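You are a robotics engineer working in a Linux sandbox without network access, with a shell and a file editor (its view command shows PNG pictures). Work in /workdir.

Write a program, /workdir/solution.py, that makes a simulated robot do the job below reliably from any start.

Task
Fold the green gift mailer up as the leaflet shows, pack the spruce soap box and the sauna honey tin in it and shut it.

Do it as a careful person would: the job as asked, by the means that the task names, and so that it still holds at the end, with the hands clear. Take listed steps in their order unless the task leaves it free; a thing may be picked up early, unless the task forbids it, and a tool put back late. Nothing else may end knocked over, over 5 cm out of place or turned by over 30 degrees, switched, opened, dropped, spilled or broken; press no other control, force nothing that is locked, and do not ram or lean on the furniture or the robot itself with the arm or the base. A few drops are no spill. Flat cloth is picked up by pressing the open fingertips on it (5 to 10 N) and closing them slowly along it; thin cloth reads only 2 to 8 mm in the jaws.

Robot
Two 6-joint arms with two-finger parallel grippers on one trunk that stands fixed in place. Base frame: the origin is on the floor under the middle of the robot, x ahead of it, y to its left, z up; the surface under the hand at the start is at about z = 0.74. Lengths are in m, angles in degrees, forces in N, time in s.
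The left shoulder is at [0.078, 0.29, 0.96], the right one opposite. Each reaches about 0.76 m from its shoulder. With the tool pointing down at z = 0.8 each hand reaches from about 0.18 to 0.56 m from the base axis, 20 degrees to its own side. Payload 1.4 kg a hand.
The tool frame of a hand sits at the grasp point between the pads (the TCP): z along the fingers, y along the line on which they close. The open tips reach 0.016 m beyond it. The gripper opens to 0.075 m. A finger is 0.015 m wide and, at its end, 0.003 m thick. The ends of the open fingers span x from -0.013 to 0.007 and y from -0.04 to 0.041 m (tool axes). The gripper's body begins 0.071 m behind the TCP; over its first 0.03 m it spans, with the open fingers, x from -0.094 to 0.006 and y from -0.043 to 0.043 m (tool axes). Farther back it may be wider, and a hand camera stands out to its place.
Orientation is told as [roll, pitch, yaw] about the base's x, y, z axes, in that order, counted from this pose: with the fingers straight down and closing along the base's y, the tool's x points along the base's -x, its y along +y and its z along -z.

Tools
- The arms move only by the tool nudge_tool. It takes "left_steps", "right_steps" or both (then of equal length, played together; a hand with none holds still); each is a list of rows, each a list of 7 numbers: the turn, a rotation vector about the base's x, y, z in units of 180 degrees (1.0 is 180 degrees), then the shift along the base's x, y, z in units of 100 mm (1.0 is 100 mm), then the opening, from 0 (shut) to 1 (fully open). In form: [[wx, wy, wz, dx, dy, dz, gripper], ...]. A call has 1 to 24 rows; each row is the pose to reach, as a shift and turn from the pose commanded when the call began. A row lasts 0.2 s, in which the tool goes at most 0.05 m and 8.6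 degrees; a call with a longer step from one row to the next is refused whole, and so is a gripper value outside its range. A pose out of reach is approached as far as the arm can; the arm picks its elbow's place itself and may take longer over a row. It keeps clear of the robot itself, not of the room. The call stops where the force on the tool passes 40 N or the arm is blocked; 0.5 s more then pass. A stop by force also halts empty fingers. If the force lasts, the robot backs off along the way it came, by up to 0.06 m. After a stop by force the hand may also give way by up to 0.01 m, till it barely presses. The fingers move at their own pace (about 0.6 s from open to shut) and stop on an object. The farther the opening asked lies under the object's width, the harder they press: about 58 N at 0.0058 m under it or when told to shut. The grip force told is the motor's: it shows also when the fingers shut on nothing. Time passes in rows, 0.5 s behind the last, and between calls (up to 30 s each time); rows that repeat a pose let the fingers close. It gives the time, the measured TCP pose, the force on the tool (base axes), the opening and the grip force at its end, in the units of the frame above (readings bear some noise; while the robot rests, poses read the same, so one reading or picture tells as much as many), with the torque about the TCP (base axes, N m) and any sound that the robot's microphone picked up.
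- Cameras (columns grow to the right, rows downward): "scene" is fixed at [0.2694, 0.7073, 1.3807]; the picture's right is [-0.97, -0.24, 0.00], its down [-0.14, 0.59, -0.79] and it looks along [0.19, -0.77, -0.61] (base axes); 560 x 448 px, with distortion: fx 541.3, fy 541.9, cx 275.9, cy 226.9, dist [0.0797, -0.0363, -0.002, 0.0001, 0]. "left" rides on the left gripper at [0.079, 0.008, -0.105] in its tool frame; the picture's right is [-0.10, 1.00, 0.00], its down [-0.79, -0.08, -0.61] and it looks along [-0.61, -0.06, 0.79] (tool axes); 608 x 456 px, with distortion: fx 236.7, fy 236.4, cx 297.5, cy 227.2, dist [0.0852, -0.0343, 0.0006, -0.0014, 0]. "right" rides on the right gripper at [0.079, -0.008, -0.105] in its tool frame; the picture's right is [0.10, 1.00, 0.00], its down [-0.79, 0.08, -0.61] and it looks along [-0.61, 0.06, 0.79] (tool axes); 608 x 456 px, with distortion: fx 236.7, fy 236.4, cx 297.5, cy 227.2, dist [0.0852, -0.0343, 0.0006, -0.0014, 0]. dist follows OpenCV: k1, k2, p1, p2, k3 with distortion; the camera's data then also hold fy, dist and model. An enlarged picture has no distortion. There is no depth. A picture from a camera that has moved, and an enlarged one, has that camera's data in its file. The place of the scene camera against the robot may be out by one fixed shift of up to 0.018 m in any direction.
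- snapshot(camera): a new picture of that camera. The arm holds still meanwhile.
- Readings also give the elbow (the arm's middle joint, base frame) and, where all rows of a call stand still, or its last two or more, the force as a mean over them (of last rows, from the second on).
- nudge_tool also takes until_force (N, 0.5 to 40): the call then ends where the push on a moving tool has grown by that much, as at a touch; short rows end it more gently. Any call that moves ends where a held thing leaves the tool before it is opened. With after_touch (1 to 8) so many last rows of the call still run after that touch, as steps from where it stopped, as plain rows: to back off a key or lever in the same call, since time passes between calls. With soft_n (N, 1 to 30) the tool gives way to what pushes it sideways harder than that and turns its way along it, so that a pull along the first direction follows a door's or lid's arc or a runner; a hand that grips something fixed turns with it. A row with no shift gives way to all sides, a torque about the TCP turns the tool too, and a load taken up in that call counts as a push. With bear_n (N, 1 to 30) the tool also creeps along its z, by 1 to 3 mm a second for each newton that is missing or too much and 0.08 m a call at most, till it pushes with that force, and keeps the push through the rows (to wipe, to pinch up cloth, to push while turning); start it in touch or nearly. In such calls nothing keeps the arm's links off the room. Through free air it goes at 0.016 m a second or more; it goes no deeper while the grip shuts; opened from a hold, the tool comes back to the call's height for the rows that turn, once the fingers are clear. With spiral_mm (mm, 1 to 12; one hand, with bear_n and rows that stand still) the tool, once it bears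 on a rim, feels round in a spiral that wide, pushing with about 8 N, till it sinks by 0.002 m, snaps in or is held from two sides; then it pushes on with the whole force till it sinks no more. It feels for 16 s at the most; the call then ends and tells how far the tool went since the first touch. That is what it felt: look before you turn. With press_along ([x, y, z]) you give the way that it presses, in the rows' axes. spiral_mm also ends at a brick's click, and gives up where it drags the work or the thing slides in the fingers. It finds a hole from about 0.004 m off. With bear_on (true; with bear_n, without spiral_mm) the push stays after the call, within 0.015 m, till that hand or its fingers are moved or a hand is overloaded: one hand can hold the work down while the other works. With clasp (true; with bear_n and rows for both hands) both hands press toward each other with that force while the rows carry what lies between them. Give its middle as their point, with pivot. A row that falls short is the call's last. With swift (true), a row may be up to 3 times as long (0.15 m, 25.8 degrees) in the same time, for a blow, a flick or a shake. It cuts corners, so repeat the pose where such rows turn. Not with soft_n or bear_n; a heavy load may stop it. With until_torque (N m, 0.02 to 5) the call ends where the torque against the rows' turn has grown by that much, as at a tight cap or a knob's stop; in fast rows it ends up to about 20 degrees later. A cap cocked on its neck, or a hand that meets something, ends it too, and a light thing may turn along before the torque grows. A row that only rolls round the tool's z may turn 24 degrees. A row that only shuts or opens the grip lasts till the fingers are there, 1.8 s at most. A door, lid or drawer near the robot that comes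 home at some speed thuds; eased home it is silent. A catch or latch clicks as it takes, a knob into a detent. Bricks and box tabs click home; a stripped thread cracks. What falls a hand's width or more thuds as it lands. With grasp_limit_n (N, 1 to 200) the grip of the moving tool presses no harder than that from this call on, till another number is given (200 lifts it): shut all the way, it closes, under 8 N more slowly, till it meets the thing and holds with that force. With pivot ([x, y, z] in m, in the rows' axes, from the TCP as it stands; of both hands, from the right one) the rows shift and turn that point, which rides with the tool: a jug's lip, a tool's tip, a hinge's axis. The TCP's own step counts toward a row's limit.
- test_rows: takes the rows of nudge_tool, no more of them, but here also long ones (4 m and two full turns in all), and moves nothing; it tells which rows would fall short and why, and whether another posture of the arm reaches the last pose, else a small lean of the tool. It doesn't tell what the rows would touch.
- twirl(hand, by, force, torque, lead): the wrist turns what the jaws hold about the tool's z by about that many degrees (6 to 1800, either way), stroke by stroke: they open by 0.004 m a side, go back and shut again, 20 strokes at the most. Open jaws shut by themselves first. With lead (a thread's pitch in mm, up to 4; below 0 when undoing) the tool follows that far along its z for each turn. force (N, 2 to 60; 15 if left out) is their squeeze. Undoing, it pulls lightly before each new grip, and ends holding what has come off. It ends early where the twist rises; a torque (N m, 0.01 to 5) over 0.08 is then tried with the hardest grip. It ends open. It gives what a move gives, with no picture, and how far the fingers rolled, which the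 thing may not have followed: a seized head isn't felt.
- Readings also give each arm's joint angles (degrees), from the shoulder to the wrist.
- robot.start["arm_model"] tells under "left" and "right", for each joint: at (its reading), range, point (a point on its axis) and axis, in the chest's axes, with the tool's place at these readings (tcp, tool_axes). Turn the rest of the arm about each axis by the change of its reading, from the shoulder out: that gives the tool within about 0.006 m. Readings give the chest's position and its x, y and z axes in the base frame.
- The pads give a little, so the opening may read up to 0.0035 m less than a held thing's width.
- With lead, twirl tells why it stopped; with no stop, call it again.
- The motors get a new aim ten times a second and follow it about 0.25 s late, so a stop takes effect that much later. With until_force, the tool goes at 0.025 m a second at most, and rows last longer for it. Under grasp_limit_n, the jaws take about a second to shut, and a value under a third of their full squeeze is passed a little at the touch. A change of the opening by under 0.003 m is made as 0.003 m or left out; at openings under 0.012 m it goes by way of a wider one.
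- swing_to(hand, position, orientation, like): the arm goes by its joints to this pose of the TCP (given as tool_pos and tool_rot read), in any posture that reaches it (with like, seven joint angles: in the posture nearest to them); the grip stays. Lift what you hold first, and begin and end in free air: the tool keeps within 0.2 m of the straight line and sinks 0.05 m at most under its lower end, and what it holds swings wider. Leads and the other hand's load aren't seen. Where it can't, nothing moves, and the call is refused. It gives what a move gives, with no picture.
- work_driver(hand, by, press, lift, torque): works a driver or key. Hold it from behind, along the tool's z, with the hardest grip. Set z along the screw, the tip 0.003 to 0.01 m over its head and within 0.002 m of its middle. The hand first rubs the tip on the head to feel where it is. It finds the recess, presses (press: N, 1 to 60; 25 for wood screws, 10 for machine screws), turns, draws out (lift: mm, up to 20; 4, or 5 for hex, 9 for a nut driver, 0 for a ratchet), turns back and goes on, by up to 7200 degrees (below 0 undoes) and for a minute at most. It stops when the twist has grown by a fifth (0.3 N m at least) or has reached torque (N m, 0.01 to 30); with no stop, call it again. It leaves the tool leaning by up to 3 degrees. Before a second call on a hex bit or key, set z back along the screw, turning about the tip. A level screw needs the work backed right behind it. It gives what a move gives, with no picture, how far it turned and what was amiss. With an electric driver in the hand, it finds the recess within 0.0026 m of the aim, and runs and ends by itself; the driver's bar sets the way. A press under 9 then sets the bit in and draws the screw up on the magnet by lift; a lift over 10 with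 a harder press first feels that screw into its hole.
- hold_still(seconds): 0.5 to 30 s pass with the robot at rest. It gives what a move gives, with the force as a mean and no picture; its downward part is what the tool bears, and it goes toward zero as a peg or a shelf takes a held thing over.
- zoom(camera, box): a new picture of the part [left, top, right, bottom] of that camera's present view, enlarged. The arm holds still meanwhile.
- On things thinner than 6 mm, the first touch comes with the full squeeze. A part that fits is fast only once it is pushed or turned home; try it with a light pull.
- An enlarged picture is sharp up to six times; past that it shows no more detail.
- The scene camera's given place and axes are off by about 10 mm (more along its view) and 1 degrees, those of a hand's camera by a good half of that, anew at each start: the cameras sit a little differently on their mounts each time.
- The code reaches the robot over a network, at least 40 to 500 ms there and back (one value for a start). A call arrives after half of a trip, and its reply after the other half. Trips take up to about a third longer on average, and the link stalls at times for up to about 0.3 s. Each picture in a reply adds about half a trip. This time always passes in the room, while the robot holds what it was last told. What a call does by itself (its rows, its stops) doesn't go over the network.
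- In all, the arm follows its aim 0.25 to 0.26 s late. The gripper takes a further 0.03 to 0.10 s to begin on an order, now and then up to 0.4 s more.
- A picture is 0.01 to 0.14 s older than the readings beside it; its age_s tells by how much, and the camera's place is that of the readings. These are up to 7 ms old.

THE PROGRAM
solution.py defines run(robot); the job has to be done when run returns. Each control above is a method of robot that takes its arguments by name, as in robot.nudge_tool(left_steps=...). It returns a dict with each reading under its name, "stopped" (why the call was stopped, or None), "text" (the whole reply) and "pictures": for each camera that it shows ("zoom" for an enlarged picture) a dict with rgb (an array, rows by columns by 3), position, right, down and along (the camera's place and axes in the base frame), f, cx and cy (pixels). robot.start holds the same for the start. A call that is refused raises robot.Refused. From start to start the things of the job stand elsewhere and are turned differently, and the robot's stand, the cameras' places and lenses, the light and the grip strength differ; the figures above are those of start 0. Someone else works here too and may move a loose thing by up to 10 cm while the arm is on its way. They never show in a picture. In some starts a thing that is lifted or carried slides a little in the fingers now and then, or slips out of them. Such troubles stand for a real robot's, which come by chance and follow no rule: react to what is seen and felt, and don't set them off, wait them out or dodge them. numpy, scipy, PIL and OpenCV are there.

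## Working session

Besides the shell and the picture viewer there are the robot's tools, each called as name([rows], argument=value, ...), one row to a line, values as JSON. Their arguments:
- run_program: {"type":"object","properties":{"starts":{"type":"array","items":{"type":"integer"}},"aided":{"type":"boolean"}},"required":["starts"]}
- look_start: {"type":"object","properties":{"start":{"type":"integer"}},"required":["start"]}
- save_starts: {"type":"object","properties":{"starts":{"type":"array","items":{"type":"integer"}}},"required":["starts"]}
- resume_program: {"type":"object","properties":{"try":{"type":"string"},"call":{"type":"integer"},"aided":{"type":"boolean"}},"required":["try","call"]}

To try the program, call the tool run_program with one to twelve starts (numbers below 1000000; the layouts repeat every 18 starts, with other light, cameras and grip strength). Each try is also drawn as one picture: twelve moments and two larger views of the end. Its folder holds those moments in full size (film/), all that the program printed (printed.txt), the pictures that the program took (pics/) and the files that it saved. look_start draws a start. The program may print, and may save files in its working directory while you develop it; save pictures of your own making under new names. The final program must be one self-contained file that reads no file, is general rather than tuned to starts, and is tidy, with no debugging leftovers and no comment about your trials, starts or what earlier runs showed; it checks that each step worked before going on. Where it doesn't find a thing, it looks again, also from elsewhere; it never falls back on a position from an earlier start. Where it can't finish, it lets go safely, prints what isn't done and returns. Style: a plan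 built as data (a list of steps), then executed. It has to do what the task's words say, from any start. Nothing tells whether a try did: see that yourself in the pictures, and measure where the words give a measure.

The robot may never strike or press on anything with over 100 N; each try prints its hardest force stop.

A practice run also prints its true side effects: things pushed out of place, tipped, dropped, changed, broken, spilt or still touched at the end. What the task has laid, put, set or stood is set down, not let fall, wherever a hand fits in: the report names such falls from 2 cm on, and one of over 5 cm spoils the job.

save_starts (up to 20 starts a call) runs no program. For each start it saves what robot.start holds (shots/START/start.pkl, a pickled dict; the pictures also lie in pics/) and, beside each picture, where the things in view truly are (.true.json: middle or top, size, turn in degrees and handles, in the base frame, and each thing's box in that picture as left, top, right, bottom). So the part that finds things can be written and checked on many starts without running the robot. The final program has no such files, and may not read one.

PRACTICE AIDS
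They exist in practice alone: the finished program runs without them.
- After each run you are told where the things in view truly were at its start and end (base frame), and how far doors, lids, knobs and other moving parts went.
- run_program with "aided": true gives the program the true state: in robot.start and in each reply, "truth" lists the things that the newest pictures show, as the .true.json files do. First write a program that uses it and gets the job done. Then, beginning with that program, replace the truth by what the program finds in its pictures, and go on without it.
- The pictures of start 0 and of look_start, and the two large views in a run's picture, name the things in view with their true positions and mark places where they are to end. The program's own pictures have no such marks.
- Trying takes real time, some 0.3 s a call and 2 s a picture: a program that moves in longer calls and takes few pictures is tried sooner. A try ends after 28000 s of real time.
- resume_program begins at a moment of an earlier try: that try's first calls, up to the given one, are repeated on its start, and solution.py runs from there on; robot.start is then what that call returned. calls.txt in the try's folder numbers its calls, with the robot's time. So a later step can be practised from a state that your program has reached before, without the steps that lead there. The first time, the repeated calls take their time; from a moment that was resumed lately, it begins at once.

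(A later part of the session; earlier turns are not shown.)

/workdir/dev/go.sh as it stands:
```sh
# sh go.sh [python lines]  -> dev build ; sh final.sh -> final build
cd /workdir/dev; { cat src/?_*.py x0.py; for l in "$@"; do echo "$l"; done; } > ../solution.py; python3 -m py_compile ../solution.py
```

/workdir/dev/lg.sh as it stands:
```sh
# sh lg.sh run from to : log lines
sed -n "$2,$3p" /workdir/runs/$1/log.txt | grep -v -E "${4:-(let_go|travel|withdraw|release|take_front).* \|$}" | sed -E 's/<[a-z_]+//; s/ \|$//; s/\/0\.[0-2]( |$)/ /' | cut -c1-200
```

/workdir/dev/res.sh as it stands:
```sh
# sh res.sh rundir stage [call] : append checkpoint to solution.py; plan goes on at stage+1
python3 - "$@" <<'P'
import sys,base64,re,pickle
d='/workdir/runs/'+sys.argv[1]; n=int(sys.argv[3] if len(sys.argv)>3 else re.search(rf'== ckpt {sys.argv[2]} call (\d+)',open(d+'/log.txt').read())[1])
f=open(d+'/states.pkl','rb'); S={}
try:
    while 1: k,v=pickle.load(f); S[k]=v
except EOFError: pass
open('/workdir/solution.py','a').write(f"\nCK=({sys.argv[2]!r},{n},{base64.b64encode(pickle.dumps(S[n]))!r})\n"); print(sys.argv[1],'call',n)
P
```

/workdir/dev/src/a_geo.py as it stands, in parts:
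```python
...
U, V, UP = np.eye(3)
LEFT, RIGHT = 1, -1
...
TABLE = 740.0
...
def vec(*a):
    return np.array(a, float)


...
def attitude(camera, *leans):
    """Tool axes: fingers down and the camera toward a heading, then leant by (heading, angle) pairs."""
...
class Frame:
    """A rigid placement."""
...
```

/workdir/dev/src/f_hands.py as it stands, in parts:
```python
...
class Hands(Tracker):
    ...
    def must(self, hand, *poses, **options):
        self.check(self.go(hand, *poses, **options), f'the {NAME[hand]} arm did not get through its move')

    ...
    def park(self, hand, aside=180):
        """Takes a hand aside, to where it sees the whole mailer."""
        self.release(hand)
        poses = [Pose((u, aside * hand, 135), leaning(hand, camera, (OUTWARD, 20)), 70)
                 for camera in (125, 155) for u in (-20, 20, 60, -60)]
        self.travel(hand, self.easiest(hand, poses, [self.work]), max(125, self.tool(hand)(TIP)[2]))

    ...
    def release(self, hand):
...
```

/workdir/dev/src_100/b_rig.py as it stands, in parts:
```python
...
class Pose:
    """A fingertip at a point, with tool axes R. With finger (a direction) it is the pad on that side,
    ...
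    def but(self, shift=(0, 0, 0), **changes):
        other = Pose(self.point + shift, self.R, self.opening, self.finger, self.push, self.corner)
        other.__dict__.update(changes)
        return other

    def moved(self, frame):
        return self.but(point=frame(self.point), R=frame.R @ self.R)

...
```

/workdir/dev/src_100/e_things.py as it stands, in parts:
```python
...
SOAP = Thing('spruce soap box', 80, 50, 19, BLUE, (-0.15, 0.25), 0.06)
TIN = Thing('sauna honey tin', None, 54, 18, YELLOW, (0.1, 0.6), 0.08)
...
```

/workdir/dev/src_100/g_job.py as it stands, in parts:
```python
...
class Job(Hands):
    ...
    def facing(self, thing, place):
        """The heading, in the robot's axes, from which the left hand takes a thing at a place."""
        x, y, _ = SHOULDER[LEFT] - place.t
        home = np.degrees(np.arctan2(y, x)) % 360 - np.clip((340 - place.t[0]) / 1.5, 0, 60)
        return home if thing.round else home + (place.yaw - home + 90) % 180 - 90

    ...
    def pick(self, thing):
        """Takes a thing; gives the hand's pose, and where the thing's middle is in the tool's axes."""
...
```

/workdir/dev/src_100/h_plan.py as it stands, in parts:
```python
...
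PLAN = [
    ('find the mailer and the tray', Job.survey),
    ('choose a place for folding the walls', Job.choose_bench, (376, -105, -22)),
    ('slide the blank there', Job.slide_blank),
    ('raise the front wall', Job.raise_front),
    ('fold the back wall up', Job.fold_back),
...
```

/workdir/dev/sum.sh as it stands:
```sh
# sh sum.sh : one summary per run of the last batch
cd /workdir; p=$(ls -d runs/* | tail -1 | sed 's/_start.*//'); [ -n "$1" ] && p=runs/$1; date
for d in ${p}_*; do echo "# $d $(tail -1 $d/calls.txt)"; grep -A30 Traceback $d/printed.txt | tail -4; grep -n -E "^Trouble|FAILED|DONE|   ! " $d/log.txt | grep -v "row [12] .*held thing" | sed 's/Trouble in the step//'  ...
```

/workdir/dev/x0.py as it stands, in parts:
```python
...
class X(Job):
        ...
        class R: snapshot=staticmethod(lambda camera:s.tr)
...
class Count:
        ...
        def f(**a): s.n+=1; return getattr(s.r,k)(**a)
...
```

```bash
cd /workdir/dev; cat > hook.py <<'P'
def crowd(s,th,x,y):
    s.park(RIGHT,250); s.release(LEFT)
    taken,mid=s.pick(th)
    t=max((s.tray@Frame(t=vec(x,k*y,0)) for k in(1,-1)),key=lambda f:f.t[1])
    cam=s.facing(SOAP,t); lean=np.degrees(np.arccos(-taken.R[2,2]))
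    p=Pose(vec(*t.t[:2],TABLE+(9 if y<60 else 6.5)),attitude(cam,(cam,lean)),0).moved(s.work.inv)
    s.must(LEFT,taken.but(25*UP),p.but(28*UP),p.but(6*UP)); s.must(LEFT,p,step=3,grasp_limit_n=4)
    p=p.but(opening=th.width+7); s.must(LEFT,p,p,grasp_limit_n=200); s.must(LEFT,p.but(50*UP))
PLAN[16:18]=[('crowd',crowd,SOAP,0,96),PLAN[16],('crowd',crowd,TIN,0,27),PLAN[17]]
LAST=19
P
sh go.sh "$(cat hook.py)"; sh res.sh 102_start69 15
```

```text
102_start69 call 281
```

resume_program(try="102_start69", call=281, aided=true)

```text
start 69: the program ran to its end; ended at 491 s after 107 calls; force stops 0; side effects: none; picture: runs/103_start69/film.png
truly, at the start (base frame, m): green gift mailer middle [0.429, -0.152, 0.741], turned -126.0 degrees; spruce soap box middle [0.507, 0.226, 0.753], turned 101.0 degrees; green gift mailer inside top [0.432, -0.154, 0.743], turned -126.0 degrees; sauna honey tin middle [0.415, 0.214, 0.753], turned 91.0 degrees; water jug middle [0.485, 0.72, 0.912], turned -70.0 degrees; green gift mailer right front ear middle [0.298, -0.192, 0.741], turned to -0.0 degrees (shut 90.0, open 0.0); green gift mailer front wall middle [0.36, -0.103, 0.741], turned to 0.0 degrees (shut 90.0, open 0.0); green gift mailer right outer wall middle [0.36, -0.248, 0.741], turned to -0.0 degrees (shut 90.0, open 0.0); green gift mailer right wall top middle [0.34, -0.276, 0.741], turned to 0.0 degrees (shut 90.0, open 0.0); green gift mailer right inner wall middle [0.321, -0.303, 0.741], turned to 0.0 degrees (shut 90.0, open 0.0); green gift mailer right back ear middle [0.433, -0.288, 0.741], turned to 0.0 degrees (shut 90.0, open 0.0); green gift mailer left front ear middle [0.424, -0.015, 0.741], turned to -0.0 degrees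 (shut 90.0, open 0.0); green gift mailer back wall middle [0.498, -0.201, 0.741], turned to -0.0 degrees (shut 90.0, open 0.0); green gift mailer left outer wall middle [0.498, -0.055, 0.741], turned to -0.0 degrees (shut 90.0, open 0.0); green gift mailer left wall top middle [0.518, -0.027, 0.741], turned to 0.0 degrees (shut 90.0, open 0.0); green gift mailer left back ear middle [0.56, -0.111, 0.741], turned to 0.0 degrees (shut 90.0, open 0.0)
truly, at the end (base frame, m): green gift mailer middle [0.397, -0.093, 0.741], turned -97.0 degrees; spruce soap box middle [0.406, -0.123, 0.752], turned 173.0 degrees; green gift mailer inside top [0.401, -0.093, 0.743], turned -97.0 degrees; sauna honey tin middle [0.403, -0.053, 0.752], turned 161.0 degrees; green gift mailer left lid wing middle [0.465, -0.001, 0.855], turned to -1.4 degrees (shut 90.0, open 0.0); green gift mailer left wall top middle [0.408, -0.008, 0.803], turned to 85.1 degrees (shut 90.0, open 0.0); green gift mailer left outer wall middle [0.408, -0.005, 0.772], turned to 89.6 degrees (shut 90.0, open 0.0); green gift mailer left inner wall middle [0.407, -0.012, 0.773], turned to 94.2 degrees (shut 90.0, open 0.0); green gift mailer left back ear middle [0.438, -0.012, 0.771], turned to 89.5 degrees (shut 90.0, open 0.0); green gift mailer right lid wing middle [0.44, -0.198, 0.855], turned to 0.0 degrees (shut 90.0, open 0.0); green gift mailer right wall top middle [0.386, -0.177, 0.803], turned to 86.4 degrees (shut 90.0, open 0.0); green gift mailer right outer wall middle [0.386, -0.18, 0.772], turned to 89.6 degrees (shut 90.0, open 0.0); green gift mailer lid middle [0.452, -0.099, 0.855], turned to -0.5 degrees (shut 90.0, open 0.0); green gift mailer tuck flap middle [0.454, -0.1, 0.934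], turned to 0.0 degrees (shut 90.0, open 0.0); green gift mailer right front ear middle [0.357, -0.173, 0.771], turned to 89.5 degrees (shut 90.0, open 0.0); small order tray middle [0.462, 0.224, 0.745], turned 97.0 degrees
truly, parts that move: green gift mailer right front ear turns from 90 (shut) to 0 (open) degrees: -0 at the start, -65.3 to 163 on the way, 89.5 at the end; green gift mailer front wall turns from 90 (shut) to 0 (open) degrees: 0 at the start, 0 to 161.7 on the way, 90.2 at the end; green gift mailer right outer wall turns from 90 (shut) to 0 (open) degrees: -0 at the start, -0 to 90.4 on the way, 89.6 at the end; green gift mailer right wall top turns from 90 (shut) to 0 (open) degrees: 0 at the start, -0.3 to 99.4 on the way, 86.4 at the end; green gift mailer right inner wall turns from 90 (shut) to 0 (open) degrees: 0 at the start, -0.1 to 108.1 on the way, 93.3 at the end; green gift mailer right back ear turns from 90 (shut) to 0 (open) degrees: 0 at the start, -45.7 to 165.5 on the way, 89.5 at the end; green gift mailer left front ear turns from 90 (shut) to 0 (open) degrees: -0 at the start, -65.3 to 163.9 on the way, 89.5 at the end; green gift mailer back wall turns from 90 (shut) to 0 (open) degrees: -0 at the start, -0 to 155.5 on the way, 89.5 at the end
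```

```bash
cd /workdir/dev; sh sum.sh | tail -8; sh lg.sh 103_start69 9 140 "travel|withdraw|release|touch_down|look l|packed" | cut -c1-130
```

```text
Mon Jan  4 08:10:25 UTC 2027
# runs/103_start69 388 490.5 s zoom
114:DONE
 B=88 F=90 lbe=90 lfe=90 li=94 lo=90 lt=86 L=0 rbe=90 rfe=90 ri=94 ro=90 rt=86 397,-92,0,-7,0
289 pick l 45,345,38 e-10,3,1 F0,0,0 g74 
290  find spruce 507,225,100 507,226,101 rough 509,223
291 pick l 51,346,17 e-4,3,2 F0,0,1 g74 
292 pick l 51,345,11 e-4,3,2 F0,0,2 g74 
293 pick l 53,345,9 e-2,3,0 F-4,-1,1 g50/14.2
294 crowd l -24,414,12 e-11,1,0 F-1,0,1 g50/15.0 | SOAP(453,322,14,-172,2)
295 crowd l -20,417,7 e-7,4,1 F0,0,1 g50/6.2
296 crowd l -18,417,8 e-5,4,1 F0,0,2 g57 
297 crowd l -12,417,60 e1,4,3 F0,0,-2 g57 
== ckpt 16 call 297 t=376.4 crowd | B=88 F=90 lbe=90 lfe=90 li=94 lo=90 lt=86 L=0 rbe=90 rfe=90 ri=94 ro=90 rt=86 394,-91,0,-7,0
300  find spruce None 458,323,-172 rough None
301  find spruce None 458,323,-172 rough None
303  find spruce 457,314,8 458,323,-172 rough 459,314
305  find spruce 457,316,7 458,323,-172 rough 457,314
  room 1 ease 67
306 pick l -17,420,38 e-7,2,1 F0,0,2 g73 
307  find spruce 452,317,7 458,323,-172 rough 451,316
308 draw_clear l -9,423,40 e-4,4,2 F-4,0,0 g8 
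321 draw_clear l -5,460,18 e-6,6,4 F-4,-4,8 g8 | SOAP(469,356,8,-172,0)
322 draw_clear l 1,458,46 e0,4,1 F0,0,-2 g8 
324  find spruce 466,348,7 469,357,-172 rough 466,349
326  find spruce 467,349,7 469,357,-172 rough 469,348
  room 29 ease 51
327 pick l -24,452,37 e-13,1,0 F0,0,2 g74 
328  find spruce 465,351,7 469,357,-172 rough 464,352
329 pick l -17,454,17 e-6,4,2 F0,0,2 g74 
330 pick l -17,454,10 e-6,4,1 F1,0,1 g74 
331 pick l -16,454,10 e-5,3,1 F-3,-1,1 g50/12.6
332 pack l -37,125,100 e-4,0,3 F1,0,-3 g50/12.0 | SOAP(395,33,96,170,9)
334 pack l -30,-35,101 e-6,0,2 F-2,4,-1 g50/12.2 | SOAP(376,-126,94,172,9)
336 pack l -5,-30,38 e-7,6,1 F-3,4,0 g50/11.8 | SOAP(404,-121,34,173,8)
341 pack l -3,-32,16 e-6,4,5 F-3,2,6 g50/7.2
342 pack l -3,-32,17 e-5,3,6 F0,0,0 g58 | SOAP(406,-123,11,173,0)
343 pack l -29,-37,118 e-1,-1,2 F0,-1,-2 g58 
== ckpt 17 call 348 t=438.4 pack the spruce soap box | B=88 F=90 lbe=90 lfe=90 li=94 lo=90 lt=86 L=0 rbe=90 rfe=90 ri=94 ro=90 rt=
351  find sauna  415,208,-21 415,214,91 rough 414,209
  room 21 ease 42
352 pick l -37,315,37 e-13,7,0 F0,0,1 g73 
353  find sauna  417,208,25 415,214,91 rough 409,211
354 pick l -31,314,16 e-7,6,1 F0,-1,2 g73 
355 pick l -30,313,10 e-6,5,1 F0,1,2 g73 
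356 pick l -28,313,10 e-4,4,1 F-2,1,2 g52/11.2
357 crowd l 7,348,15 e-9,3,0 F-1,0,1 g52/11.0 | TIN(456,250,18,111,1)
358 crowd l 10,349,10 e-6,4,1 F-1,0,2 g52/6.6
359 crowd l 11,349,10 e-5,4,1 F0,0,2 g61 
360 crowd l 16,350,61 e0,4,2 F0,0,-2 g61 
== ckpt 18 call 360 t=455.4 crowd | B=88 F=90 lbe=90 lfe=90 li=94 lo=90 lt=86 L=0 rbe=90 rfe=90 ri=94 ro=90 rt=86 397,-92,0,-7,0
363  find sauna  456,245,21 458,254,111 rough 454,247
365  find sauna  456,248,19 458,254,111 rough 456,248
  room 10 ease 61
366 pick l 3,356,38 e-9,3,1 F0,0,1 g72 
367  find sauna  None 458,254,111 rough 453,263
368 pick l 6,356,17 e-5,3,2 F1,0,1 g72 
369 pick l 8,358,11 e-4,4,2 F0,0,2 g72 
370 pick l 10,357,11 e-2,4,2 F0,-1,0 g52/12.9
371 pack l -25,124,99 e-1,-2,2 F-3,2,0 g52/12.7 | TIN(395,32,98,161,7)
373 pack l -17,31,99 e-3,0,0 F-2,4,-1 g52/13.2 | TIN(388,-59,95,161,8)
375 pack l -7,36,38 e-5,5,1 F0,0,1 g52/13.4 | TIN(402,-53,34,161,10)
380 pack l -7,37,14 e-5,5,3 F-1,1,3 g52/6.3 | TIN(403,-53,13,161,5)
381 pack l -5,35,14 e-3,3,2 F1,-1,1 g62 
382 pack l -35,34,117 e-3,3,1 F0,1,-2 g62 
== ckpt 19 call 387 t=490.3 pack the sauna honey tin | B=88 F=90 lbe=90 lfe=90 li=94 lo=90 lt=86 L=0 rbe=90 rfe=90 ri=94 ro=90 rt=
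DONE
```

```bash
cd /workdir/dev; rm -rf src_102; cp -r src src_102; sh go.sh
```

```text
(no output)
```

run_program(starts=[71,72,73,74,75,76,77,78,79,80,81,82], aided=true)

```text
start 71: the program ran to its end; ended at 614 s after 453 calls; force stops 0; side effects: none; picture: runs/104_start71/film.png
truly, at the start (base frame, m): green gift mailer middle [0.384, -0.171, 0.741], turned -88.0 degrees; spruce soap box middle [0.391, 0.143, 0.753], turned -112.0 degrees; green gift mailer inside top [0.388, -0.171, 0.743], turned -88.0 degrees; sauna honey tin middle [0.474, 0.103, 0.753], turned -122.0 degrees; green gift mailer right outer wall middle [0.388, -0.29, 0.741], turned to -0.0 degrees (shut 90.0, open 0.0); green gift mailer right front ear middle [0.304, -0.283, 0.741], turned to -0.0 degrees (shut 90.0, open 0.0); green gift mailer right wall top middle [0.389, -0.324, 0.741], turned to 0.0 degrees (shut 90.0, open 0.0); green gift mailer front wall middle [0.3, -0.174, 0.741], turned to 0.0 degrees (shut 90.0, open 0.0); small order tray middle [0.431, 0.124, 0.745], turned -116.0 degrees; green gift mailer right back ear middle [0.471, -0.277, 0.741], turned to 0.0 degrees (shut 90.0, open 0.0); green gift mailer left inner wall middle [0.377, 0.015, 0.741], turned to 0.0 degrees (shut 90.0, open 0.0); green gift mailer back wall middle [0.468, -0.168, 0.741], turned to -0.0 degrees (shut 90.0, open 0.0); green gift mailer right inner wall middle [0.39, -0.357, 0.741], turned to 0.0 degrees (shut 90.0, open 0.0); green gift mailer left wall top middle [0.378, -0.018, 0.741], turned to 0.0 degrees (shut 90.0, open 0.0); green gift mailer left outer wall middle [0.379, -0.052, 0.741], turned to -0.0 degrees (shut 90.0, open 0.0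); green gift mailer left front ear middle [0.297, -0.065, 0.741], turned to -0.0 degrees (shut 90.0, open 0.0)
truly, at the end (base frame, m): green gift mailer middle [0.391, -0.07, 0.741], turned -100.0 degrees; spruce soap box middle [0.397, -0.105, 0.752], turned -9.0 degrees; green gift mailer inside top [0.395, -0.07, 0.743], turned -100.0 degrees; sauna honey tin middle [0.402, -0.033, 0.752], turned -108.0 degrees; green gift mailer right wall top middle [0.376, -0.153, 0.803], turned to 86.0 degrees (shut 90.0, open 0.0); green gift mailer right outer wall middle [0.376, -0.157, 0.772], turned to 89.6 degrees (shut 90.0, open 0.0); green gift mailer right lid wing middle [0.379, -0.145, 0.778], turned to 91.5 degrees (shut 90.0, open 0.0); green gift mailer right inner wall middle [0.377, -0.15, 0.773], turned to 93.9 degrees (shut 90.0, open 0.0); small order tray middle [0.431, 0.124, 0.745], turned -116.0 degrees; green gift mailer left wall top middle [0.406, 0.014, 0.802], turned to 90.7 degrees (shut 90.0, open 0.0); green gift mailer lid middle [0.392, -0.07, 0.8], turned to 91.5 degrees (shut 90.0, open 0.0); green gift mailer left outer wall middle [0.406, 0.018, 0.772], turned to 89.5 degrees (shut 90.0, open 0.0); green gift mailer left inner wall middle [0.405, 0.011, 0.772], turned to 88.6 degrees (shut 90.0, open 0.0); green gift mailer left lid wing middle [0.405, 0.005, 0.778], turned to 93.6 degrees (shut 90.0, open 0.0); green gift mailer tuck flap middle [0.341, -0.061, 0.771], turned to 88.1 degrees (shut 90.0, open 0.0); green gift mailer front wall middle [0.338, -0.06, 0.772], turned to 89.4 degrees (shut 90.0, open 0.0)
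truly, parts that move: green gift mailer right outer wall turns from 90 (shut) to 0 (open) degrees: -0 at the start, -0 to 90.5 on the way, 89.6 at the end; green gift mailer right front ear turns from 90 (shut) to 0 (open) degrees: -0 at the start, -35.8 to 165.8 on the way, 89.5 at the end; green gift mailer right wall top turns from 90 (shut) to 0 (open) degrees: 0 at the start, -0.2 to 99.3 on the way, 86 at the end; green gift mailer front wall turns from 90 (shut) to 0 (open) degrees: 0 at the start, 0 to 152.7 on the way, 89.4 at the end; green gift mailer right back ear turns from 90 (shut) to 0 (open) degrees: 0 at the start, -54.2 to 165.5 on the way, 89.5 at the end; green gift mailer left inner wall turns from 90 (shut) to 0 (open) degrees: 0 at the start, 0 to 111 on the way, 88.6 at the end; green gift mailer back wall turns from 90 (shut) to 0 (open) degrees: -0 at the start, -0 to 157.9 on the way, 91 at the end; green gift mailer right inner wall turns from 90 (shut) to 0 (open) degrees: 0 at the start, 0 to 110.7 on the way, 93.9 at the end

start 72: the program ran to its end; ended at 727 s after 470 calls; force stops 0; side effects: none; picture: runs/104_start72/film.png
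truly, at the start (base frame, m): green gift mailer middle [0.276, -0.104, 0.741], turned -76.0 degrees; spruce soap box middle [0.388, 0.231, 0.753], turned 119.0 degrees; green gift mailer inside top [0.28, -0.103, 0.743], turned -76.0 degrees; sauna honey tin middle [0.304, 0.191, 0.753], turned 109.0 degrees; green gift mailer back wall middle [0.358, -0.084, 0.741], turned to -0.0 degrees (shut 90.0, open 0.0); water jug middle [0.435, 0.72, 0.912], turned -70.0 degrees; green gift mailer right back ear middle [0.383, -0.19, 0.741], turned to 0.0 degrees (shut 90.0, open 0.0); green gift mailer right outer wall middle [0.305, -0.22, 0.741], turned to -0.0 degrees (shut 90.0, open 0.0); green gift mailer front wall middle [0.194, -0.124, 0.741], turned to 0.0 degrees (shut 90.0, open 0.0); green gift mailer lid middle [0.439, -0.064, 0.741], turned to -0.0 degrees (shut 90.0, open 0.0); green gift mailer left back ear middle [0.331, 0.021, 0.741], turned to 0.0 degrees (shut 90.0, open 0.0); green gift mailer right wall top middle [0.313, -0.253, 0.741], turned to 0.0 degrees (shut 90.0, open 0.0); green gift mailer left outer wall middle [0.248, 0.011, 0.741], turned to -0.0 degrees (shut 90.0, open 0.0); green gift mailer right front ear middle [0.221, -0.23, 0.741], turned to -0.0 degrees (shut 90.0, open 0.0); green gift mailer right lid wing middle [0.463, -0.161, 0.741], turned to 0.0 degrees (shut 90.0, open 0.0); green gift mailer right inner wall middle [0.321, -0.285, 0.741], turned to 0.0 degrees (shut 90.0, open 0.0)
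truly, at the end (base frame, m): green gift mailer middle [0.396, -0.069, 0.741], turned -99.0 degrees; spruce soap box middle [0.402, -0.108, 0.752], turned 171.0 degrees; green gift mailer inside top [0.4, -0.07, 0.743], turned -99.0 degrees; sauna honey tin middle [0.403, -0.036, 0.752], turned 153.0 degrees; green gift mailer right wall top middle [0.383, -0.153, 0.803], turned to 86.3 degrees (shut 90.0, open 0.0); green gift mailer right outer wall middle [0.382, -0.156, 0.772], turned to 89.6 degrees (shut 90.0, open 0.0); green gift mailer right lid wing middle [0.385, -0.144, 0.778], turned to 93.3 degrees (shut 90.0, open 0.0); green gift mailer right inner wall middle [0.383, -0.15, 0.773], turned to 93.4 degrees (shut 90.0, open 0.0); green gift mailer left wall top middle [0.409, 0.015, 0.802], turned to 92.8 degrees (shut 90.0, open 0.0); green gift mailer lid middle [0.396, -0.069, 0.8], turned to 91.5 degrees (shut 90.0, open 0.0); small order tray middle [0.354, 0.213, 0.745], turned 118.0 degrees; green gift mailer left outer wall middle [0.41, 0.018, 0.772], turned to 89.6 degrees (shut 90.0, open 0.0); green gift mailer left inner wall middle [0.409, 0.011, 0.772], turned to 86.5 degrees (shut 90.0, open 0.0); green gift mailer left lid wing middle [0.409, 0.005, 0.778], turned to 94.0 degrees (shut 90.0, open 0.0); green gift mailer tuck flap middle [0.345, -0.061, 0.771], turned to 88.1 degrees (shut 90.0, open 0.0); green gift mailer front wall middle [0.342, -0.06, 0.772], turned to 89.4 degrees (shut 90.0, open 0.0)
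truly, parts that move: green gift mailer back wall turns from 90 (shut) to 0 (open) degrees: -0 at the start, -0 to 161.9 on the way, 91 at the end; green gift mailer right back ear turns from 90 (shut) to 0 (open) degrees: 0 at the start, -70.3 to 167.2 on the way, 89.5 at the end; green gift mailer right outer wall turns from 90 (shut) to 0 (open) degrees: -0 at the start, -0 to 90.4 on the way, 89.6 at the end; green gift mailer front wall turns from 90 (shut) to 0 (open) degrees: 0 at the start, 0 to 155.4 on the way, 89.4 at the end; green gift mailer lid turns from 90 (shut) to 0 (open) degrees: -0 at the start, -10.6 to 91.5 on the way, 91.5 at the end; green gift mailer left back ear turns from 90 (shut) to 0 (open) degrees: 0 at the start, -70.3 to 165.2 on the way, 90 at the end; green gift mailer right wall top turns from 90 (shut) to 0 (open) degrees: 0 at the start, -0.3 to 99.4 on the way, 86.3 at the end; green gift mailer left outer wall turns from 90 (shut) to 0 (open) degrees: -0 at the start, -0.1 to 90.4 on the way, 89.6 at the end

start 73: the program ran to its end; ended at 541 s after 454 calls; force stops 0; side effects: none; picture: runs/104_start73/film.png
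truly, at the start (base frame, m): green gift mailer middle [0.377, -0.184, 0.741], turned -67.0 degrees; spruce soap box middle [0.517, 0.134, 0.753], turned 101.0 degrees; green gift mailer inside top [0.381, -0.182, 0.743], turned -67.0 degrees; sauna honey tin middle [0.425, 0.122, 0.753], turned 91.0 degrees; green gift mailer front wall middle [0.3, -0.217, 0.741], turned to 0.0 degrees (shut 90.0, open 0.0); green gift mailer right front ear middle [0.343, -0.316, 0.741], turned to -0.0 degrees (shut 90.0, open 0.0); green gift mailer left front ear middle [0.258, -0.116, 0.741], turned to -0.0 degrees (shut 90.0, open 0.0); green gift mailer right outer wall middle [0.423, -0.294, 0.741], turned to -0.0 degrees (shut 90.0, open 0.0); green gift mailer back wall middle [0.455, -0.151, 0.741], turned to -0.0 degrees (shut 90.0, open 0.0); green gift mailer left outer wall middle [0.331, -0.074, 0.741], turned to -0.0 degrees (shut 90.0, open 0.0); green gift mailer right wall top middle [0.436, -0.325, 0.741], turned to 0.0 degrees (shut 90.0, open 0.0); green gift mailer left wall top middle [0.318, -0.043, 0.741], turned to 0.0 degrees (shut 90.0, open 0.0); green gift mailer right back ear middle [0.496, -0.252, 0.741], turned to 0.0 degrees (shut 90.0, open 0.0); green gift mailer left back ear middle [0.412, -0.052, 0.741], turned to 0.0 degrees (shut 90.0, open 0.0); green gift mailer right inner wall middle [0.449, -0.356, 0.741], turned to 0.0 degrees (shut 90.0, open 0.0); green gift mailer left inner wall middle [0.305, -0.012, 0.741], turned to 0.0 degrees (shut 90.0, open 0.0)
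truly, at the end (base frame, m): green gift mailer middle [0.382, -0.049, 0.741], turned -95.0 degrees; spruce soap box middle [0.391, -0.078, 0.752], turned 178.0 degrees; green gift mailer inside top [0.386, -0.049, 0.743], turned -95.0 degrees; sauna honey tin middle [0.386, -0.012, 0.752], turned 110.0 degrees; green gift mailer right wall top middle [0.375, -0.133, 0.803], turned to 85.8 degrees (shut 90.0, open 0.0); green gift mailer right outer wall middle [0.374, -0.137, 0.772], turned to 89.6 degrees (shut 90.0, open 0.0); green gift mailer right lid wing middle [0.377, -0.124, 0.778], turned to 92.5 degrees (shut 90.0, open 0.0); green gift mailer right inner wall middle [0.375, -0.13, 0.773], turned to 93.9 degrees (shut 90.0, open 0.0); green gift mailer left wall top middle [0.39, 0.036, 0.802], turned to 93.0 degrees (shut 90.0, open 0.0); green gift mailer lid middle [0.383, -0.049, 0.8], turned to 91.5 degrees (shut 90.0, open 0.0); small order tray middle [0.473, 0.129, 0.745], turned 97.0 degrees; green gift mailer left outer wall middle [0.39, 0.04, 0.772], turned to 89.6 degrees (shut 90.0, open 0.0); green gift mailer left inner wall middle [0.389, 0.032, 0.772], turned to 86.3 degrees (shut 90.0, open 0.0); green gift mailer left lid wing middle [0.39, 0.027, 0.778], turned to 92.7 degrees (shut 90.0, open 0.0); green gift mailer front wall middle [0.328, -0.044, 0.772], turned to 89.4 degrees (shut 90.0, open 0.0); green gift mailer tuck flap middle [0.331, -0.044, 0.771], turned to 88.1 degrees (shut 90.0, open 0.0)
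truly, parts that move: green gift mailer front wall turns from 90 (shut) to 0 (open) degrees: 0 at the start, 0 to 156.7 on the way, 89.4 at the end; green gift mailer right front ear turns from 90 (shut) to 0 (open) degrees: -0 at the start, -49 to 161.6 on the way, 89.5 at the end; green gift mailer left front ear turns from 90 (shut) to 0 (open) degrees: -0 at the start, -49 to 165.5 on the way, 89.5 at the end; green gift mailer right outer wall turns from 90 (shut) to 0 (open) degrees: -0 at the start, -0 to 90.4 on the way, 89.6 at the end; green gift mailer back wall turns from 90 (shut) to 0 (open) degrees: -0 at the start, -0 to 160.2 on the way, 91 at the end; green gift mailer left outer wall turns from 90 (shut) to 0 (open) degrees: -0 at the start, -0.1 to 90.5 on the way, 89.6 at the end; green gift mailer right wall top turns from 90 (shut) to 0 (open) degrees: 0 at the start, -0.2 to 98.8 on the way, 85.8 at the end; green gift mailer left wall top turns from 90 (shut) to 0 (open) degrees: 0 at the start, -0.3 to 94 on the way, 93 at the end

start 74: the program ran to its end; ended at 567 s after 479 calls; force stops 0; side effects: none; picture: runs/104_start74/film.png
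truly, at the start (base frame, m): green gift mailer middle [0.302, -0.144, 0.741], turned -88.0 degrees; spruce soap box middle [0.436, 0.164, 0.753], turned 46.0 degrees; green gift mailer inside top [0.306, -0.144, 0.743], turned -88.0 degrees; sauna honey tin middle [0.373, 0.233, 0.753], turned 36.0 degrees; water jug middle [0.485, 0.72, 0.912], turned -70.0 degrees; green gift mailer back wall middle [0.387, -0.142, 0.741], turned to -0.0 degrees (shut 90.0, open 0.0); green gift mailer front wall middle [0.218, -0.146, 0.741], turned to -0.0 degrees (shut 90.0, open 0.0); green gift mailer left outer wall middle [0.299, -0.025, 0.741], turned to -0.0 degrees (shut 90.0, open 0.0); green gift mailer left back ear middle [0.382, -0.033, 0.741], turned to 0.0 degrees (shut 90.0, open 0.0); green gift mailer left front ear middle [0.216, -0.038, 0.741], turned to -0.0 degrees (shut 90.0, open 0.0); green gift mailer right outer wall middle [0.305, -0.263, 0.741], turned to -0.0 degrees (shut 90.0, open 0.0); green gift mailer left wall top middle [0.298, 0.009, 0.741], turned to 0.0 degrees (shut 90.0, open 0.0); green gift mailer right back ear middle [0.388, -0.25, 0.741], turned to 0.0 degrees (shut 90.0, open 0.0); green gift mailer right front ear middle [0.222, -0.255, 0.741], turned to -0.0 degrees (shut 90.0, open 0.0); green gift mailer lid middle [0.469, -0.14, 0.741], turned to -0.0 degrees (shut 90.0, open 0.0); green gift mailer right wall top middle [0.306, -0.297, 0.741], turned to 0.0 degrees (shut 90.0, open 0.0)
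truly, at the end (base frame, m): green gift mailer middle [0.381, -0.063, 0.741], turned -98.0 degrees; spruce soap box middle [0.388, -0.1, 0.752], turned -8.0 degrees; green gift mailer inside top [0.385, -0.063, 0.743], turned -98.0 degrees; sauna honey tin middle [0.383, -0.03, 0.752], turned 39.0 degrees; green gift mailer right wall top middle [0.369, -0.147, 0.802], turned to 92.0 degrees (shut 90.0, open 0.0); green gift mailer right outer wall middle [0.369, -0.151, 0.772], turned to 89.6 degrees (shut 90.0, open 0.0); green gift mailer right lid wing middle [0.371, -0.139, 0.778], turned to 89.9 degrees (shut 90.0, open 0.0); green gift mailer right inner wall middle [0.37, -0.143, 0.772], turned to 87.4 degrees (shut 90.0, open 0.0); small order tray middle [0.406, 0.197, 0.745], turned 42.0 degrees; green gift mailer lid middle [0.381, -0.063, 0.8], turned to 91.5 degrees (shut 90.0, open 0.0); green gift mailer left wall top middle [0.392, 0.022, 0.803], turned to 85.3 degrees (shut 90.0, open 0.0); green gift mailer left outer wall middle [0.393, 0.025, 0.772], turned to 89.6 degrees (shut 90.0, open 0.0); green gift mailer tuck flap middle [0.33, -0.056, 0.771], turned to 88.1 degrees (shut 90.0, open 0.0); green gift mailer front wall middle [0.327, -0.055, 0.772], turned to 89.3 degrees (shut 90.0, open 0.0); green gift mailer left inner wall middle [0.392, 0.018, 0.773], turned to 94.0 degrees (shut 90.0, open 0.0); green gift mailer left lid wing middle [0.392, 0.011, 0.778], turned to 95.0 degrees (shut 90.0, open 0.0)
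truly, parts that move: green gift mailer back wall turns from 90 (shut) to 0 (open) degrees: -0 at the start, -0 to 162.5 on the way, 91.1 at the end; green gift mailer front wall turns from 90 (shut) to 0 (open) degrees: -0 at the start, -0 to 158.3 on the way, 89.3 at the end; green gift mailer left outer wall turns from 90 (shut) to 0 (open) degrees: -0 at the start, -0.1 to 90.8 on the way, 89.6 at the end; green gift mailer left back ear turns from 90 (shut) to 0 (open) degrees: 0 at the start, -72.9 to 169.1 on the way, 90 at the end; green gift mailer left front ear turns from 90 (shut) to 0 (open) degrees: -0 at the start, -54.4 to 169.4 on the way, 89.5 at the end; green gift mailer right outer wall turns from 90 (shut) to 0 (open) degrees: -0 at the start, -0 to 90.5 on the way, 89.6 at the end; green gift mailer left wall top turns from 90 (shut) to 0 (open) degrees: 0 at the start, -0.2 to 96.6 on the way, 85.3 at the end; green gift mailer right back ear turns from 90 (shut) to 0 (open) degrees: 0 at the start, -72.9 to 168.3 on the way, 89.5 at the end

start 75: the program ran to its end; ended at 573 s after 495 calls; force stops 0; side effects: none; picture: runs/104_start75/film.png
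truly, at the start (base frame, m): green gift mailer middle [0.271, -0.176, 0.741], turned -124.0 degrees; spruce soap box middle [0.436, 0.218, 0.753], turned 150.0 degrees; green gift mailer inside top [0.275, -0.178, 0.743], turned -124.0 degrees; sauna honey tin middle [0.383, 0.141, 0.753], turned 140.0 degrees; water jug middle [0.385, 0.67, 0.912], turned -70.0 degrees; green gift mailer left outer wall middle [0.338, -0.077, 0.741], turned to -0.0 degrees (shut 90.0, open 0.0); green gift mailer back wall middle [0.342, -0.223, 0.741], turned to -0.0 degrees (shut 90.0, open 0.0); green gift mailer left back ear middle [0.401, -0.132, 0.741], turned to 0.0 degrees (shut 90.0, open 0.0); green gift mailer left wall top middle [0.357, -0.049, 0.741], turned to 0.0 degrees (shut 90.0, open 0.0); green gift mailer front wall middle [0.201, -0.129, 0.741], turned to 0.0 degrees (shut 90.0, open 0.0); green gift mailer left front ear middle [0.263, -0.039, 0.741], turned to -0.0 degrees (shut 90.0, open 0.0); green gift mailer left inner wall middle [0.375, -0.021, 0.741], turned to 0.0 degrees (shut 90.0, open 0.0); green gift mailer left lid wing middle [0.466, -0.187, 0.741], turned to 0.0 degrees (shut 90.0, open 0.0); green gift mailer lid middle [0.41, -0.269, 0.741], turned to -0.0 degrees (shut 90.0, open 0.0); green gift mailer right outer wall middle [0.205, -0.275, 0.741], turned to -0.0 degrees (shut 90.0, open 0.0); green gift mailer right back ear middle [0.28, -0.312, 0.741], turned to 0.0 degrees (shut 90.0, open 0.0)
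truly, at the end (base frame, m): green gift mailer middle [0.383, -0.069, 0.741], turned -99.0 degrees; spruce soap box middle [0.389, -0.105, 0.752], turned 170.0 degrees; green gift mailer inside top [0.387, -0.07, 0.743], turned -99.0 degrees; sauna honey tin middle [0.39, -0.034, 0.752], turned 156.0 degrees; green gift mailer right wall top middle [0.37, -0.154, 0.803], turned to 86.2 degrees (shut 90.0, open 0.0); green gift mailer right outer wall middle [0.369, -0.157, 0.772], turned to 89.6 degrees (shut 90.0, open 0.0); green gift mailer right lid wing middle [0.372, -0.145, 0.778], turned to 92.6 degrees (shut 90.0, open 0.0); green gift mailer right inner wall middle [0.37, -0.15, 0.773], turned to 93.1 degrees (shut 90.0, open 0.0); small order tray middle [0.41, 0.18, 0.745], turned 146.0 degrees; green gift mailer lid middle [0.383, -0.069, 0.8], turned to 91.5 degrees (shut 90.0, open 0.0); green gift mailer left wall top middle [0.396, 0.015, 0.803], turned to 85.0 degrees (shut 90.0, open 0.0); green gift mailer tuck flap middle [0.332, -0.061, 0.771], turned to 88.1 degrees (shut 90.0, open 0.0); green gift mailer front wall middle [0.329, -0.061, 0.772], turned to 89.3 degrees (shut 90.0, open 0.0); green gift mailer left outer wall middle [0.396, 0.018, 0.772], turned to 89.6 degrees (shut 90.0, open 0.0); green gift mailer back wall middle [0.436, -0.078, 0.772], turned to 91.1 degrees (shut 90.0, open 0.0); green gift mailer left inner wall middle [0.395, 0.011, 0.773], turned to 94.3 degrees (shut 90.0, open 0.0)
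truly, parts that move: green gift mailer left outer wall turns from 90 (shut) to 0 (open) degrees: -0 at the start, -0 to 90.5 on the way, 89.6 at the end; green gift mailer back wall turns from 90 (shut) to 0 (open) degrees: -0 at the start, -0.1 to 159.7 on the way, 91.1 at the end; green gift mailer left back ear turns from 90 (shut) to 0 (open) degrees: 0 at the start, -61.4 to 160 on the way, 89.5 at the end; green gift mailer left wall top turns from 90 (shut) to 0 (open) degrees: 0 at the start, -0.3 to 95.6 on the way, 85 at the end; green gift mailer front wall turns from 90 (shut) to 0 (open) degrees: 0 at the start, 0 to 155.6 on the way, 89.3 at the end; green gift mailer left front ear turns from 90 (shut) to 0 (open) degrees: -0 at the start, -45.7 to 161.8 on the way, 89.5 at the end; green gift mailer left inner wall turns from 90 (shut) to 0 (open) degrees: 0 at the start, 0 to 111.7 on the way, 94.3 at the end; green gift mailer left lid wing turns from 90 (shut) to 0 (open) degrees: 0 at the start, -1.3 to 172 on the way, 93.4 at the end

start 76: the program ran to its end; ended at 626 s after 497 calls; force stops 0; side effects: none; picture: runs/104_start76/film.png
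truly, at the start (base frame, m): green gift mailer middle [0.296, -0.153, 0.741], turned -62.0 degrees; spruce soap box middle [0.368, 0.132, 0.753], turned -5.0 degrees; green gift mailer inside top [0.299, -0.151, 0.743], turned -62.0 degrees; sauna honey tin middle [0.383, 0.224, 0.753], turned -15.0 degrees; green gift mailer left inner wall middle [0.208, 0.011, 0.741], turned to 0.0 degrees (shut 90.0, open 0.0); green gift mailer left wall top middle [0.223, -0.019, 0.741], turned to 0.0 degrees (shut 90.0, open 0.0); green gift mailer left back ear middle [0.318, -0.018, 0.741], turned to 0.0 degrees (shut 90.0, open 0.0); green gift mailer left outer wall middle [0.239, -0.048, 0.741], turned to -0.0 degrees (shut 90.0, open 0.0); small order tray middle [0.375, 0.176, 0.745], turned -9.0 degrees; green gift mailer left lid wing middle [0.397, 0.013, 0.741], turned to 0.0 degrees (shut 90.0, open 0.0); green gift mailer left front ear middle [0.171, -0.097, 0.741], turned to -0.0 degrees (shut 90.0, open 0.0); green gift mailer front wall middle [0.221, -0.193, 0.741], turned to 0.0 degrees (shut 90.0, open 0.0); green gift mailer back wall middle [0.37, -0.113, 0.741], turned to -0.0 degrees (shut 90.0, open 0.0); green gift mailer right outer wall middle [0.352, -0.258, 0.741], turned to -0.0 degrees (shut 90.0, open 0.0); green gift mailer right front ear middle [0.273, -0.288, 0.741], turned to -0.0 degrees (shut 90.0, open 0.0); green gift mailer right back ear middle [0.42, -0.21, 0.741], turned to 0.0 degrees (shut 90.0, open 0.0)
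truly, at the end (base frame, m): green gift mailer middle [0.414, -0.062, 0.741], turned -98.0 degrees; spruce soap box middle [0.42, -0.099, 0.752], turned -8.0 degrees; green gift mailer inside top [0.418, -0.063, 0.743], turned -98.0 degrees; sauna honey tin middle [0.417, -0.026, 0.752], turned -11.0 degrees; green gift mailer right wall top middle [0.403, -0.147, 0.802], turned to 92.7 degrees (shut 90.0, open 0.0); green gift mailer right outer wall middle [0.402, -0.15, 0.772], turned to 89.6 degrees (shut 90.0, open 0.0); green gift mailer right lid wing middle [0.405, -0.138, 0.778], turned to 91.7 degrees (shut 90.0, open 0.0); green gift mailer right inner wall middle [0.403, -0.143, 0.772], turned to 86.6 degrees (shut 90.0, open 0.0); small order tray middle [0.375, 0.176, 0.745], turned -9.0 degrees; green gift mailer left wall top middle [0.426, 0.022, 0.802], turned to 90.6 degrees (shut 90.0, open 0.0); green gift mailer lid middle [0.415, -0.062, 0.8], turned to 91.5 degrees (shut 90.0, open 0.0); green gift mailer left outer wall middle [0.427, 0.025, 0.772], turned to 89.5 degrees (shut 90.0, open 0.0); green gift mailer left inner wall middle [0.426, 0.018, 0.772], turned to 88.7 degrees (shut 90.0, open 0.0); green gift mailer left lid wing middle [0.426, 0.013, 0.778], turned to 92.2 degrees (shut 90.0, open 0.0); green gift mailer tuck flap middle [0.363, -0.055, 0.771], turned to 88.1 degrees (shut 90.0, open 0.0); green gift mailer front wall middle [0.36, -0.055, 0.772], turned to 89.4 degrees (shut 90.0, open 0.0)
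truly, parts that move: green gift mailer left inner wall turns from 90 (shut) to 0 (open) degrees: 0 at the start, 0 to 111.5 on the way, 88.7 at the end; green gift mailer left wall top turns from 90 (shut) to 0 (open) degrees: 0 at the start, -0.2 to 98 on the way, 90.6 at the end; green gift mailer left back ear turns from 90 (shut) to 0 (open) degrees: 0 at the start, -49.7 to 166.3 on the way, 89.5 at the end; green gift mailer left outer wall turns from 90 (shut) to 0 (open) degrees: -0 at the start, -0.1 to 90.5 on the way, 89.5 at the end; green gift mailer left lid wing turns from 90 (shut) to 0 (open) degrees: 0 at the start, -1.4 to 172 on the way, 92.2 at the end; green gift mailer left front ear turns from 90 (shut) to 0 (open) degrees: -0 at the start, -38 to 171.5 on the way, 89.5 at the end; green gift mailer front wall turns from 90 (shut) to 0 (open) degrees: 0 at the start, 0 to 153.9 on the way, 89.4 at the end; green gift mailer back wall turns from 90 (shut) to 0 (open) degrees: -0 at the start, -0.1 to 156.4 on the way, 91 at the end

start 77: the program ran to its end; ended at 554 s after 477 calls; force stops 0; side effects: none; picture: runs/104_start77/film.png
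truly, at the start (base frame, m): green gift mailer middle [0.277, -0.071, 0.741], turned -64.0 degrees; spruce soap box middle [0.413, 0.25, 0.753], turned 34.0 degrees; green gift mailer inside top [0.28, -0.069, 0.743], turned -64.0 degrees; sauna honey tin middle [0.367, 0.331, 0.753], turned 24.0 degrees; green gift mailer back wall middle [0.353, -0.034, 0.741], turned to -0.0 degrees (shut 90.0, open 0.0); green gift mailer right back ear middle [0.399, -0.133, 0.741], turned to 0.0 degrees (shut 90.0, open 0.0); green gift mailer right outer wall middle [0.328, -0.178, 0.741], turned to -0.0 degrees (shut 90.0, open 0.0); green gift mailer lid middle [0.428, 0.002, 0.741], turned to -0.0 degrees (shut 90.0, open 0.0); green gift mailer left back ear middle [0.305, 0.063, 0.741], turned to 0.0 degrees (shut 90.0, open 0.0); green gift mailer front wall middle [0.201, -0.107, 0.741], turned to 0.0 degrees (shut 90.0, open 0.0); water jug middle [0.435, 0.77, 0.912], turned -70.0 degrees; green gift mailer right wall top middle [0.343, -0.208, 0.741], turned to 0.0 degrees (shut 90.0, open 0.0); green gift mailer left outer wall middle [0.225, 0.037, 0.741], turned to -0.0 degrees (shut 90.0, open 0.0); green gift mailer right lid wing middle [0.471, -0.088, 0.741], turned to 0.0 degrees (shut 90.0, open 0.0); green gift mailer right front ear middle [0.249, -0.204, 0.741], turned to -0.0 degrees (shut 90.0, open 0.0); green gift mailer left lid wing middle [0.385, 0.092, 0.741], turned to 0.0 degrees (shut 90.0, open 0.0)
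truly, at the end (base frame, m): green gift mailer middle [0.376, -0.058, 0.741], turned -98.0 degrees; spruce soap box middle [0.383, -0.096, 0.752], turned -9.0 degrees; green gift mailer inside top [0.38, -0.058, 0.743], turned -98.0 degrees; sauna honey tin middle [0.383, -0.025, 0.752], turned 10.0 degrees; green gift mailer right wall top middle [0.365, -0.142, 0.803], turned to 88.1 degrees (shut 90.0, open 0.0); green gift mailer right outer wall middle [0.364, -0.146, 0.772], turned to 89.5 degrees (shut 90.0, open 0.0); green gift mailer right lid wing middle [0.367, -0.134, 0.778], turned to 89.8 degrees (shut 90.0, open 0.0); green gift mailer right inner wall middle [0.365, -0.139, 0.773], turned to 91.2 degrees (shut 90.0, open 0.0); green gift mailer left wall top middle [0.387, 0.027, 0.802], turned to 92.8 degrees (shut 90.0, open 0.0); green gift mailer lid middle [0.377, -0.058, 0.8], turned to 91.5 degrees (shut 90.0, open 0.0); green gift mailer left outer wall middle [0.388, 0.03, 0.772], turned to 89.6 degrees (shut 90.0, open 0.0); green gift mailer left inner wall middle [0.387, 0.023, 0.772], turned to 86.5 degrees (shut 90.0, open 0.0); green gift mailer left lid wing middle [0.387, 0.018, 0.778], turned to 90.6 degrees (shut 90.0, open 0.0); green gift mailer tuck flap middle [0.325, -0.051, 0.771], turned to 88.1 degrees (shut 90.0, open 0.0); green gift mailer front wall middle [0.322, -0.051, 0.772], turned to 89.3 degrees (shut 90.0, open 0.0); small order tray middle [0.391, 0.289, 0.745], turned 30.0 degrees
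truly, parts that move: green gift mailer back wall turns from 90 (shut) to 0 (open) degrees: -0 at the start, -0 to 161 on the way, 91.1 at the end; green gift mailer right back ear turns from 90 (shut) to 0 (open) degrees: 0 at the start, -65.3 to 168.9 on the way, 89.5 at the end; green gift mailer right outer wall turns from 90 (shut) to 0 (open) degrees: -0 at the start, -0 to 90.5 on the way, 89.5 at the end; green gift mailer lid turns from 90 (shut) to 0 (open) degrees: -0 at the start, -8.8 to 91.5 on the way, 91.5 at the end; green gift mailer left back ear turns from 90 (shut) to 0 (open) degrees: 0 at the start, -65.3 to 158.6 on the way, 90 at the end; green gift mailer front wall turns from 90 (shut) to 0 (open) degrees: 0 at the start, 0 to 156.3 on the way, 89.3 at the end; green gift mailer right wall top turns from 90 (shut) to 0 (open) degrees: 0 at the start, -0.2 to 99.5 on the way, 88.1 at the end; green gift mailer left outer wall turns from 90 (shut) to 0 (open) degrees: -0 at the start, -0 to 90.5 on the way, 89.6 at the end

start 78: the program ran to its end; ended at 643 s after 467 calls; force stops 0; side effects: none; picture: runs/104_start78/film.png
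truly, at the start (base frame, m): green gift mailer middle [0.256, -0.075, 0.741], turned -86.0 degrees; spruce soap box middle [0.312, 0.234, 0.753], turned 23.0 degrees; green gift mailer inside top [0.26, -0.075, 0.743], turned -86.0 degrees; sauna honey tin middle [0.282, 0.322, 0.753], turned 13.0 degrees; green gift mailer back wall middle [0.34, -0.069, 0.741], turned to -0.0 degrees (shut 90.0, open 0.0); green gift mailer lid middle [0.423, -0.063, 0.741], turned to -0.0 degrees (shut 90.0, open 0.0); green gift mailer right back ear middle [0.347, -0.178, 0.741], turned to 0.0 degrees (shut 90.0, open 0.0); green gift mailer left back ear middle [0.33, 0.039, 0.741], turned to 0.0 degrees (shut 90.0, open 0.0); small order tray middle [0.297, 0.277, 0.745], turned 19.0 degrees; green gift mailer right lid wing middle [0.43, -0.162, 0.741], turned to 0.0 degrees (shut 90.0, open 0.0); green gift mailer right outer wall middle [0.265, -0.194, 0.741], turned to -0.0 degrees (shut 90.0, open 0.0); green gift mailer left lid wing middle [0.415, 0.036, 0.741], turned to 0.0 degrees (shut 90.0, open 0.0); green gift mailer left outer wall middle [0.247, 0.043, 0.741], turned to -0.0 degrees (shut 90.0, open 0.0); green gift mailer front wall middle [0.172, -0.082, 0.741], turned to 0.0 degrees (shut 90.0, open 0.0); green gift mailer right wall top middle [0.267, -0.228, 0.741], turned to 0.0 degrees (shut 90.0, open 0.0); green gift mailer left wall top middle [0.244, 0.077, 0.741], turned to 0.0 degrees (shut 90.0, open 0.0)
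truly, at the end (base frame, m): green gift mailer middle [0.394, -0.069, 0.741], turned -99.0 degrees; spruce soap box middle [0.399, -0.105, 0.752], turned -10.0 degrees; green gift mailer inside top [0.398, -0.069, 0.743], turned -99.0 degrees; sauna honey tin middle [0.398, -0.033, 0.752], turned 66.0 degrees; green gift mailer right wall top middle [0.38, -0.153, 0.803], turned to 85.3 degrees (shut 90.0, open 0.0); green gift mailer right outer wall middle [0.379, -0.156, 0.772], turned to 89.6 degrees (shut 90.0, open 0.0); green gift mailer right lid wing middle [0.382, -0.144, 0.778], turned to 91.4 degrees (shut 90.0, open 0.0); green gift mailer right inner wall middle [0.381, -0.149, 0.773], turned to 94.0 degrees (shut 90.0, open 0.0); green gift mailer left wall top middle [0.408, 0.015, 0.802], turned to 92.3 degrees (shut 90.0, open 0.0); green gift mailer lid middle [0.394, -0.069, 0.8], turned to 91.5 degrees (shut 90.0, open 0.0); green gift mailer left outer wall middle [0.408, 0.019, 0.772], turned to 89.6 degrees (shut 90.0, open 0.0); green gift mailer left inner wall middle [0.407, 0.012, 0.772], turned to 87.0 degrees (shut 90.0, open 0.0); green gift mailer tuck flap middle [0.343, -0.06, 0.771], turned to 88.1 degrees (shut 90.0, open 0.0); green gift mailer left lid wing middle [0.407, 0.005, 0.778], turned to 94.8 degrees (shut 90.0, open 0.0); green gift mailer front wall middle [0.34, -0.06, 0.772], turned to 89.4 degrees (shut 90.0, open 0.0); green gift mailer back wall middle [0.447, -0.077, 0.772], turned to 91.0 degrees (shut 90.0, open 0.0)
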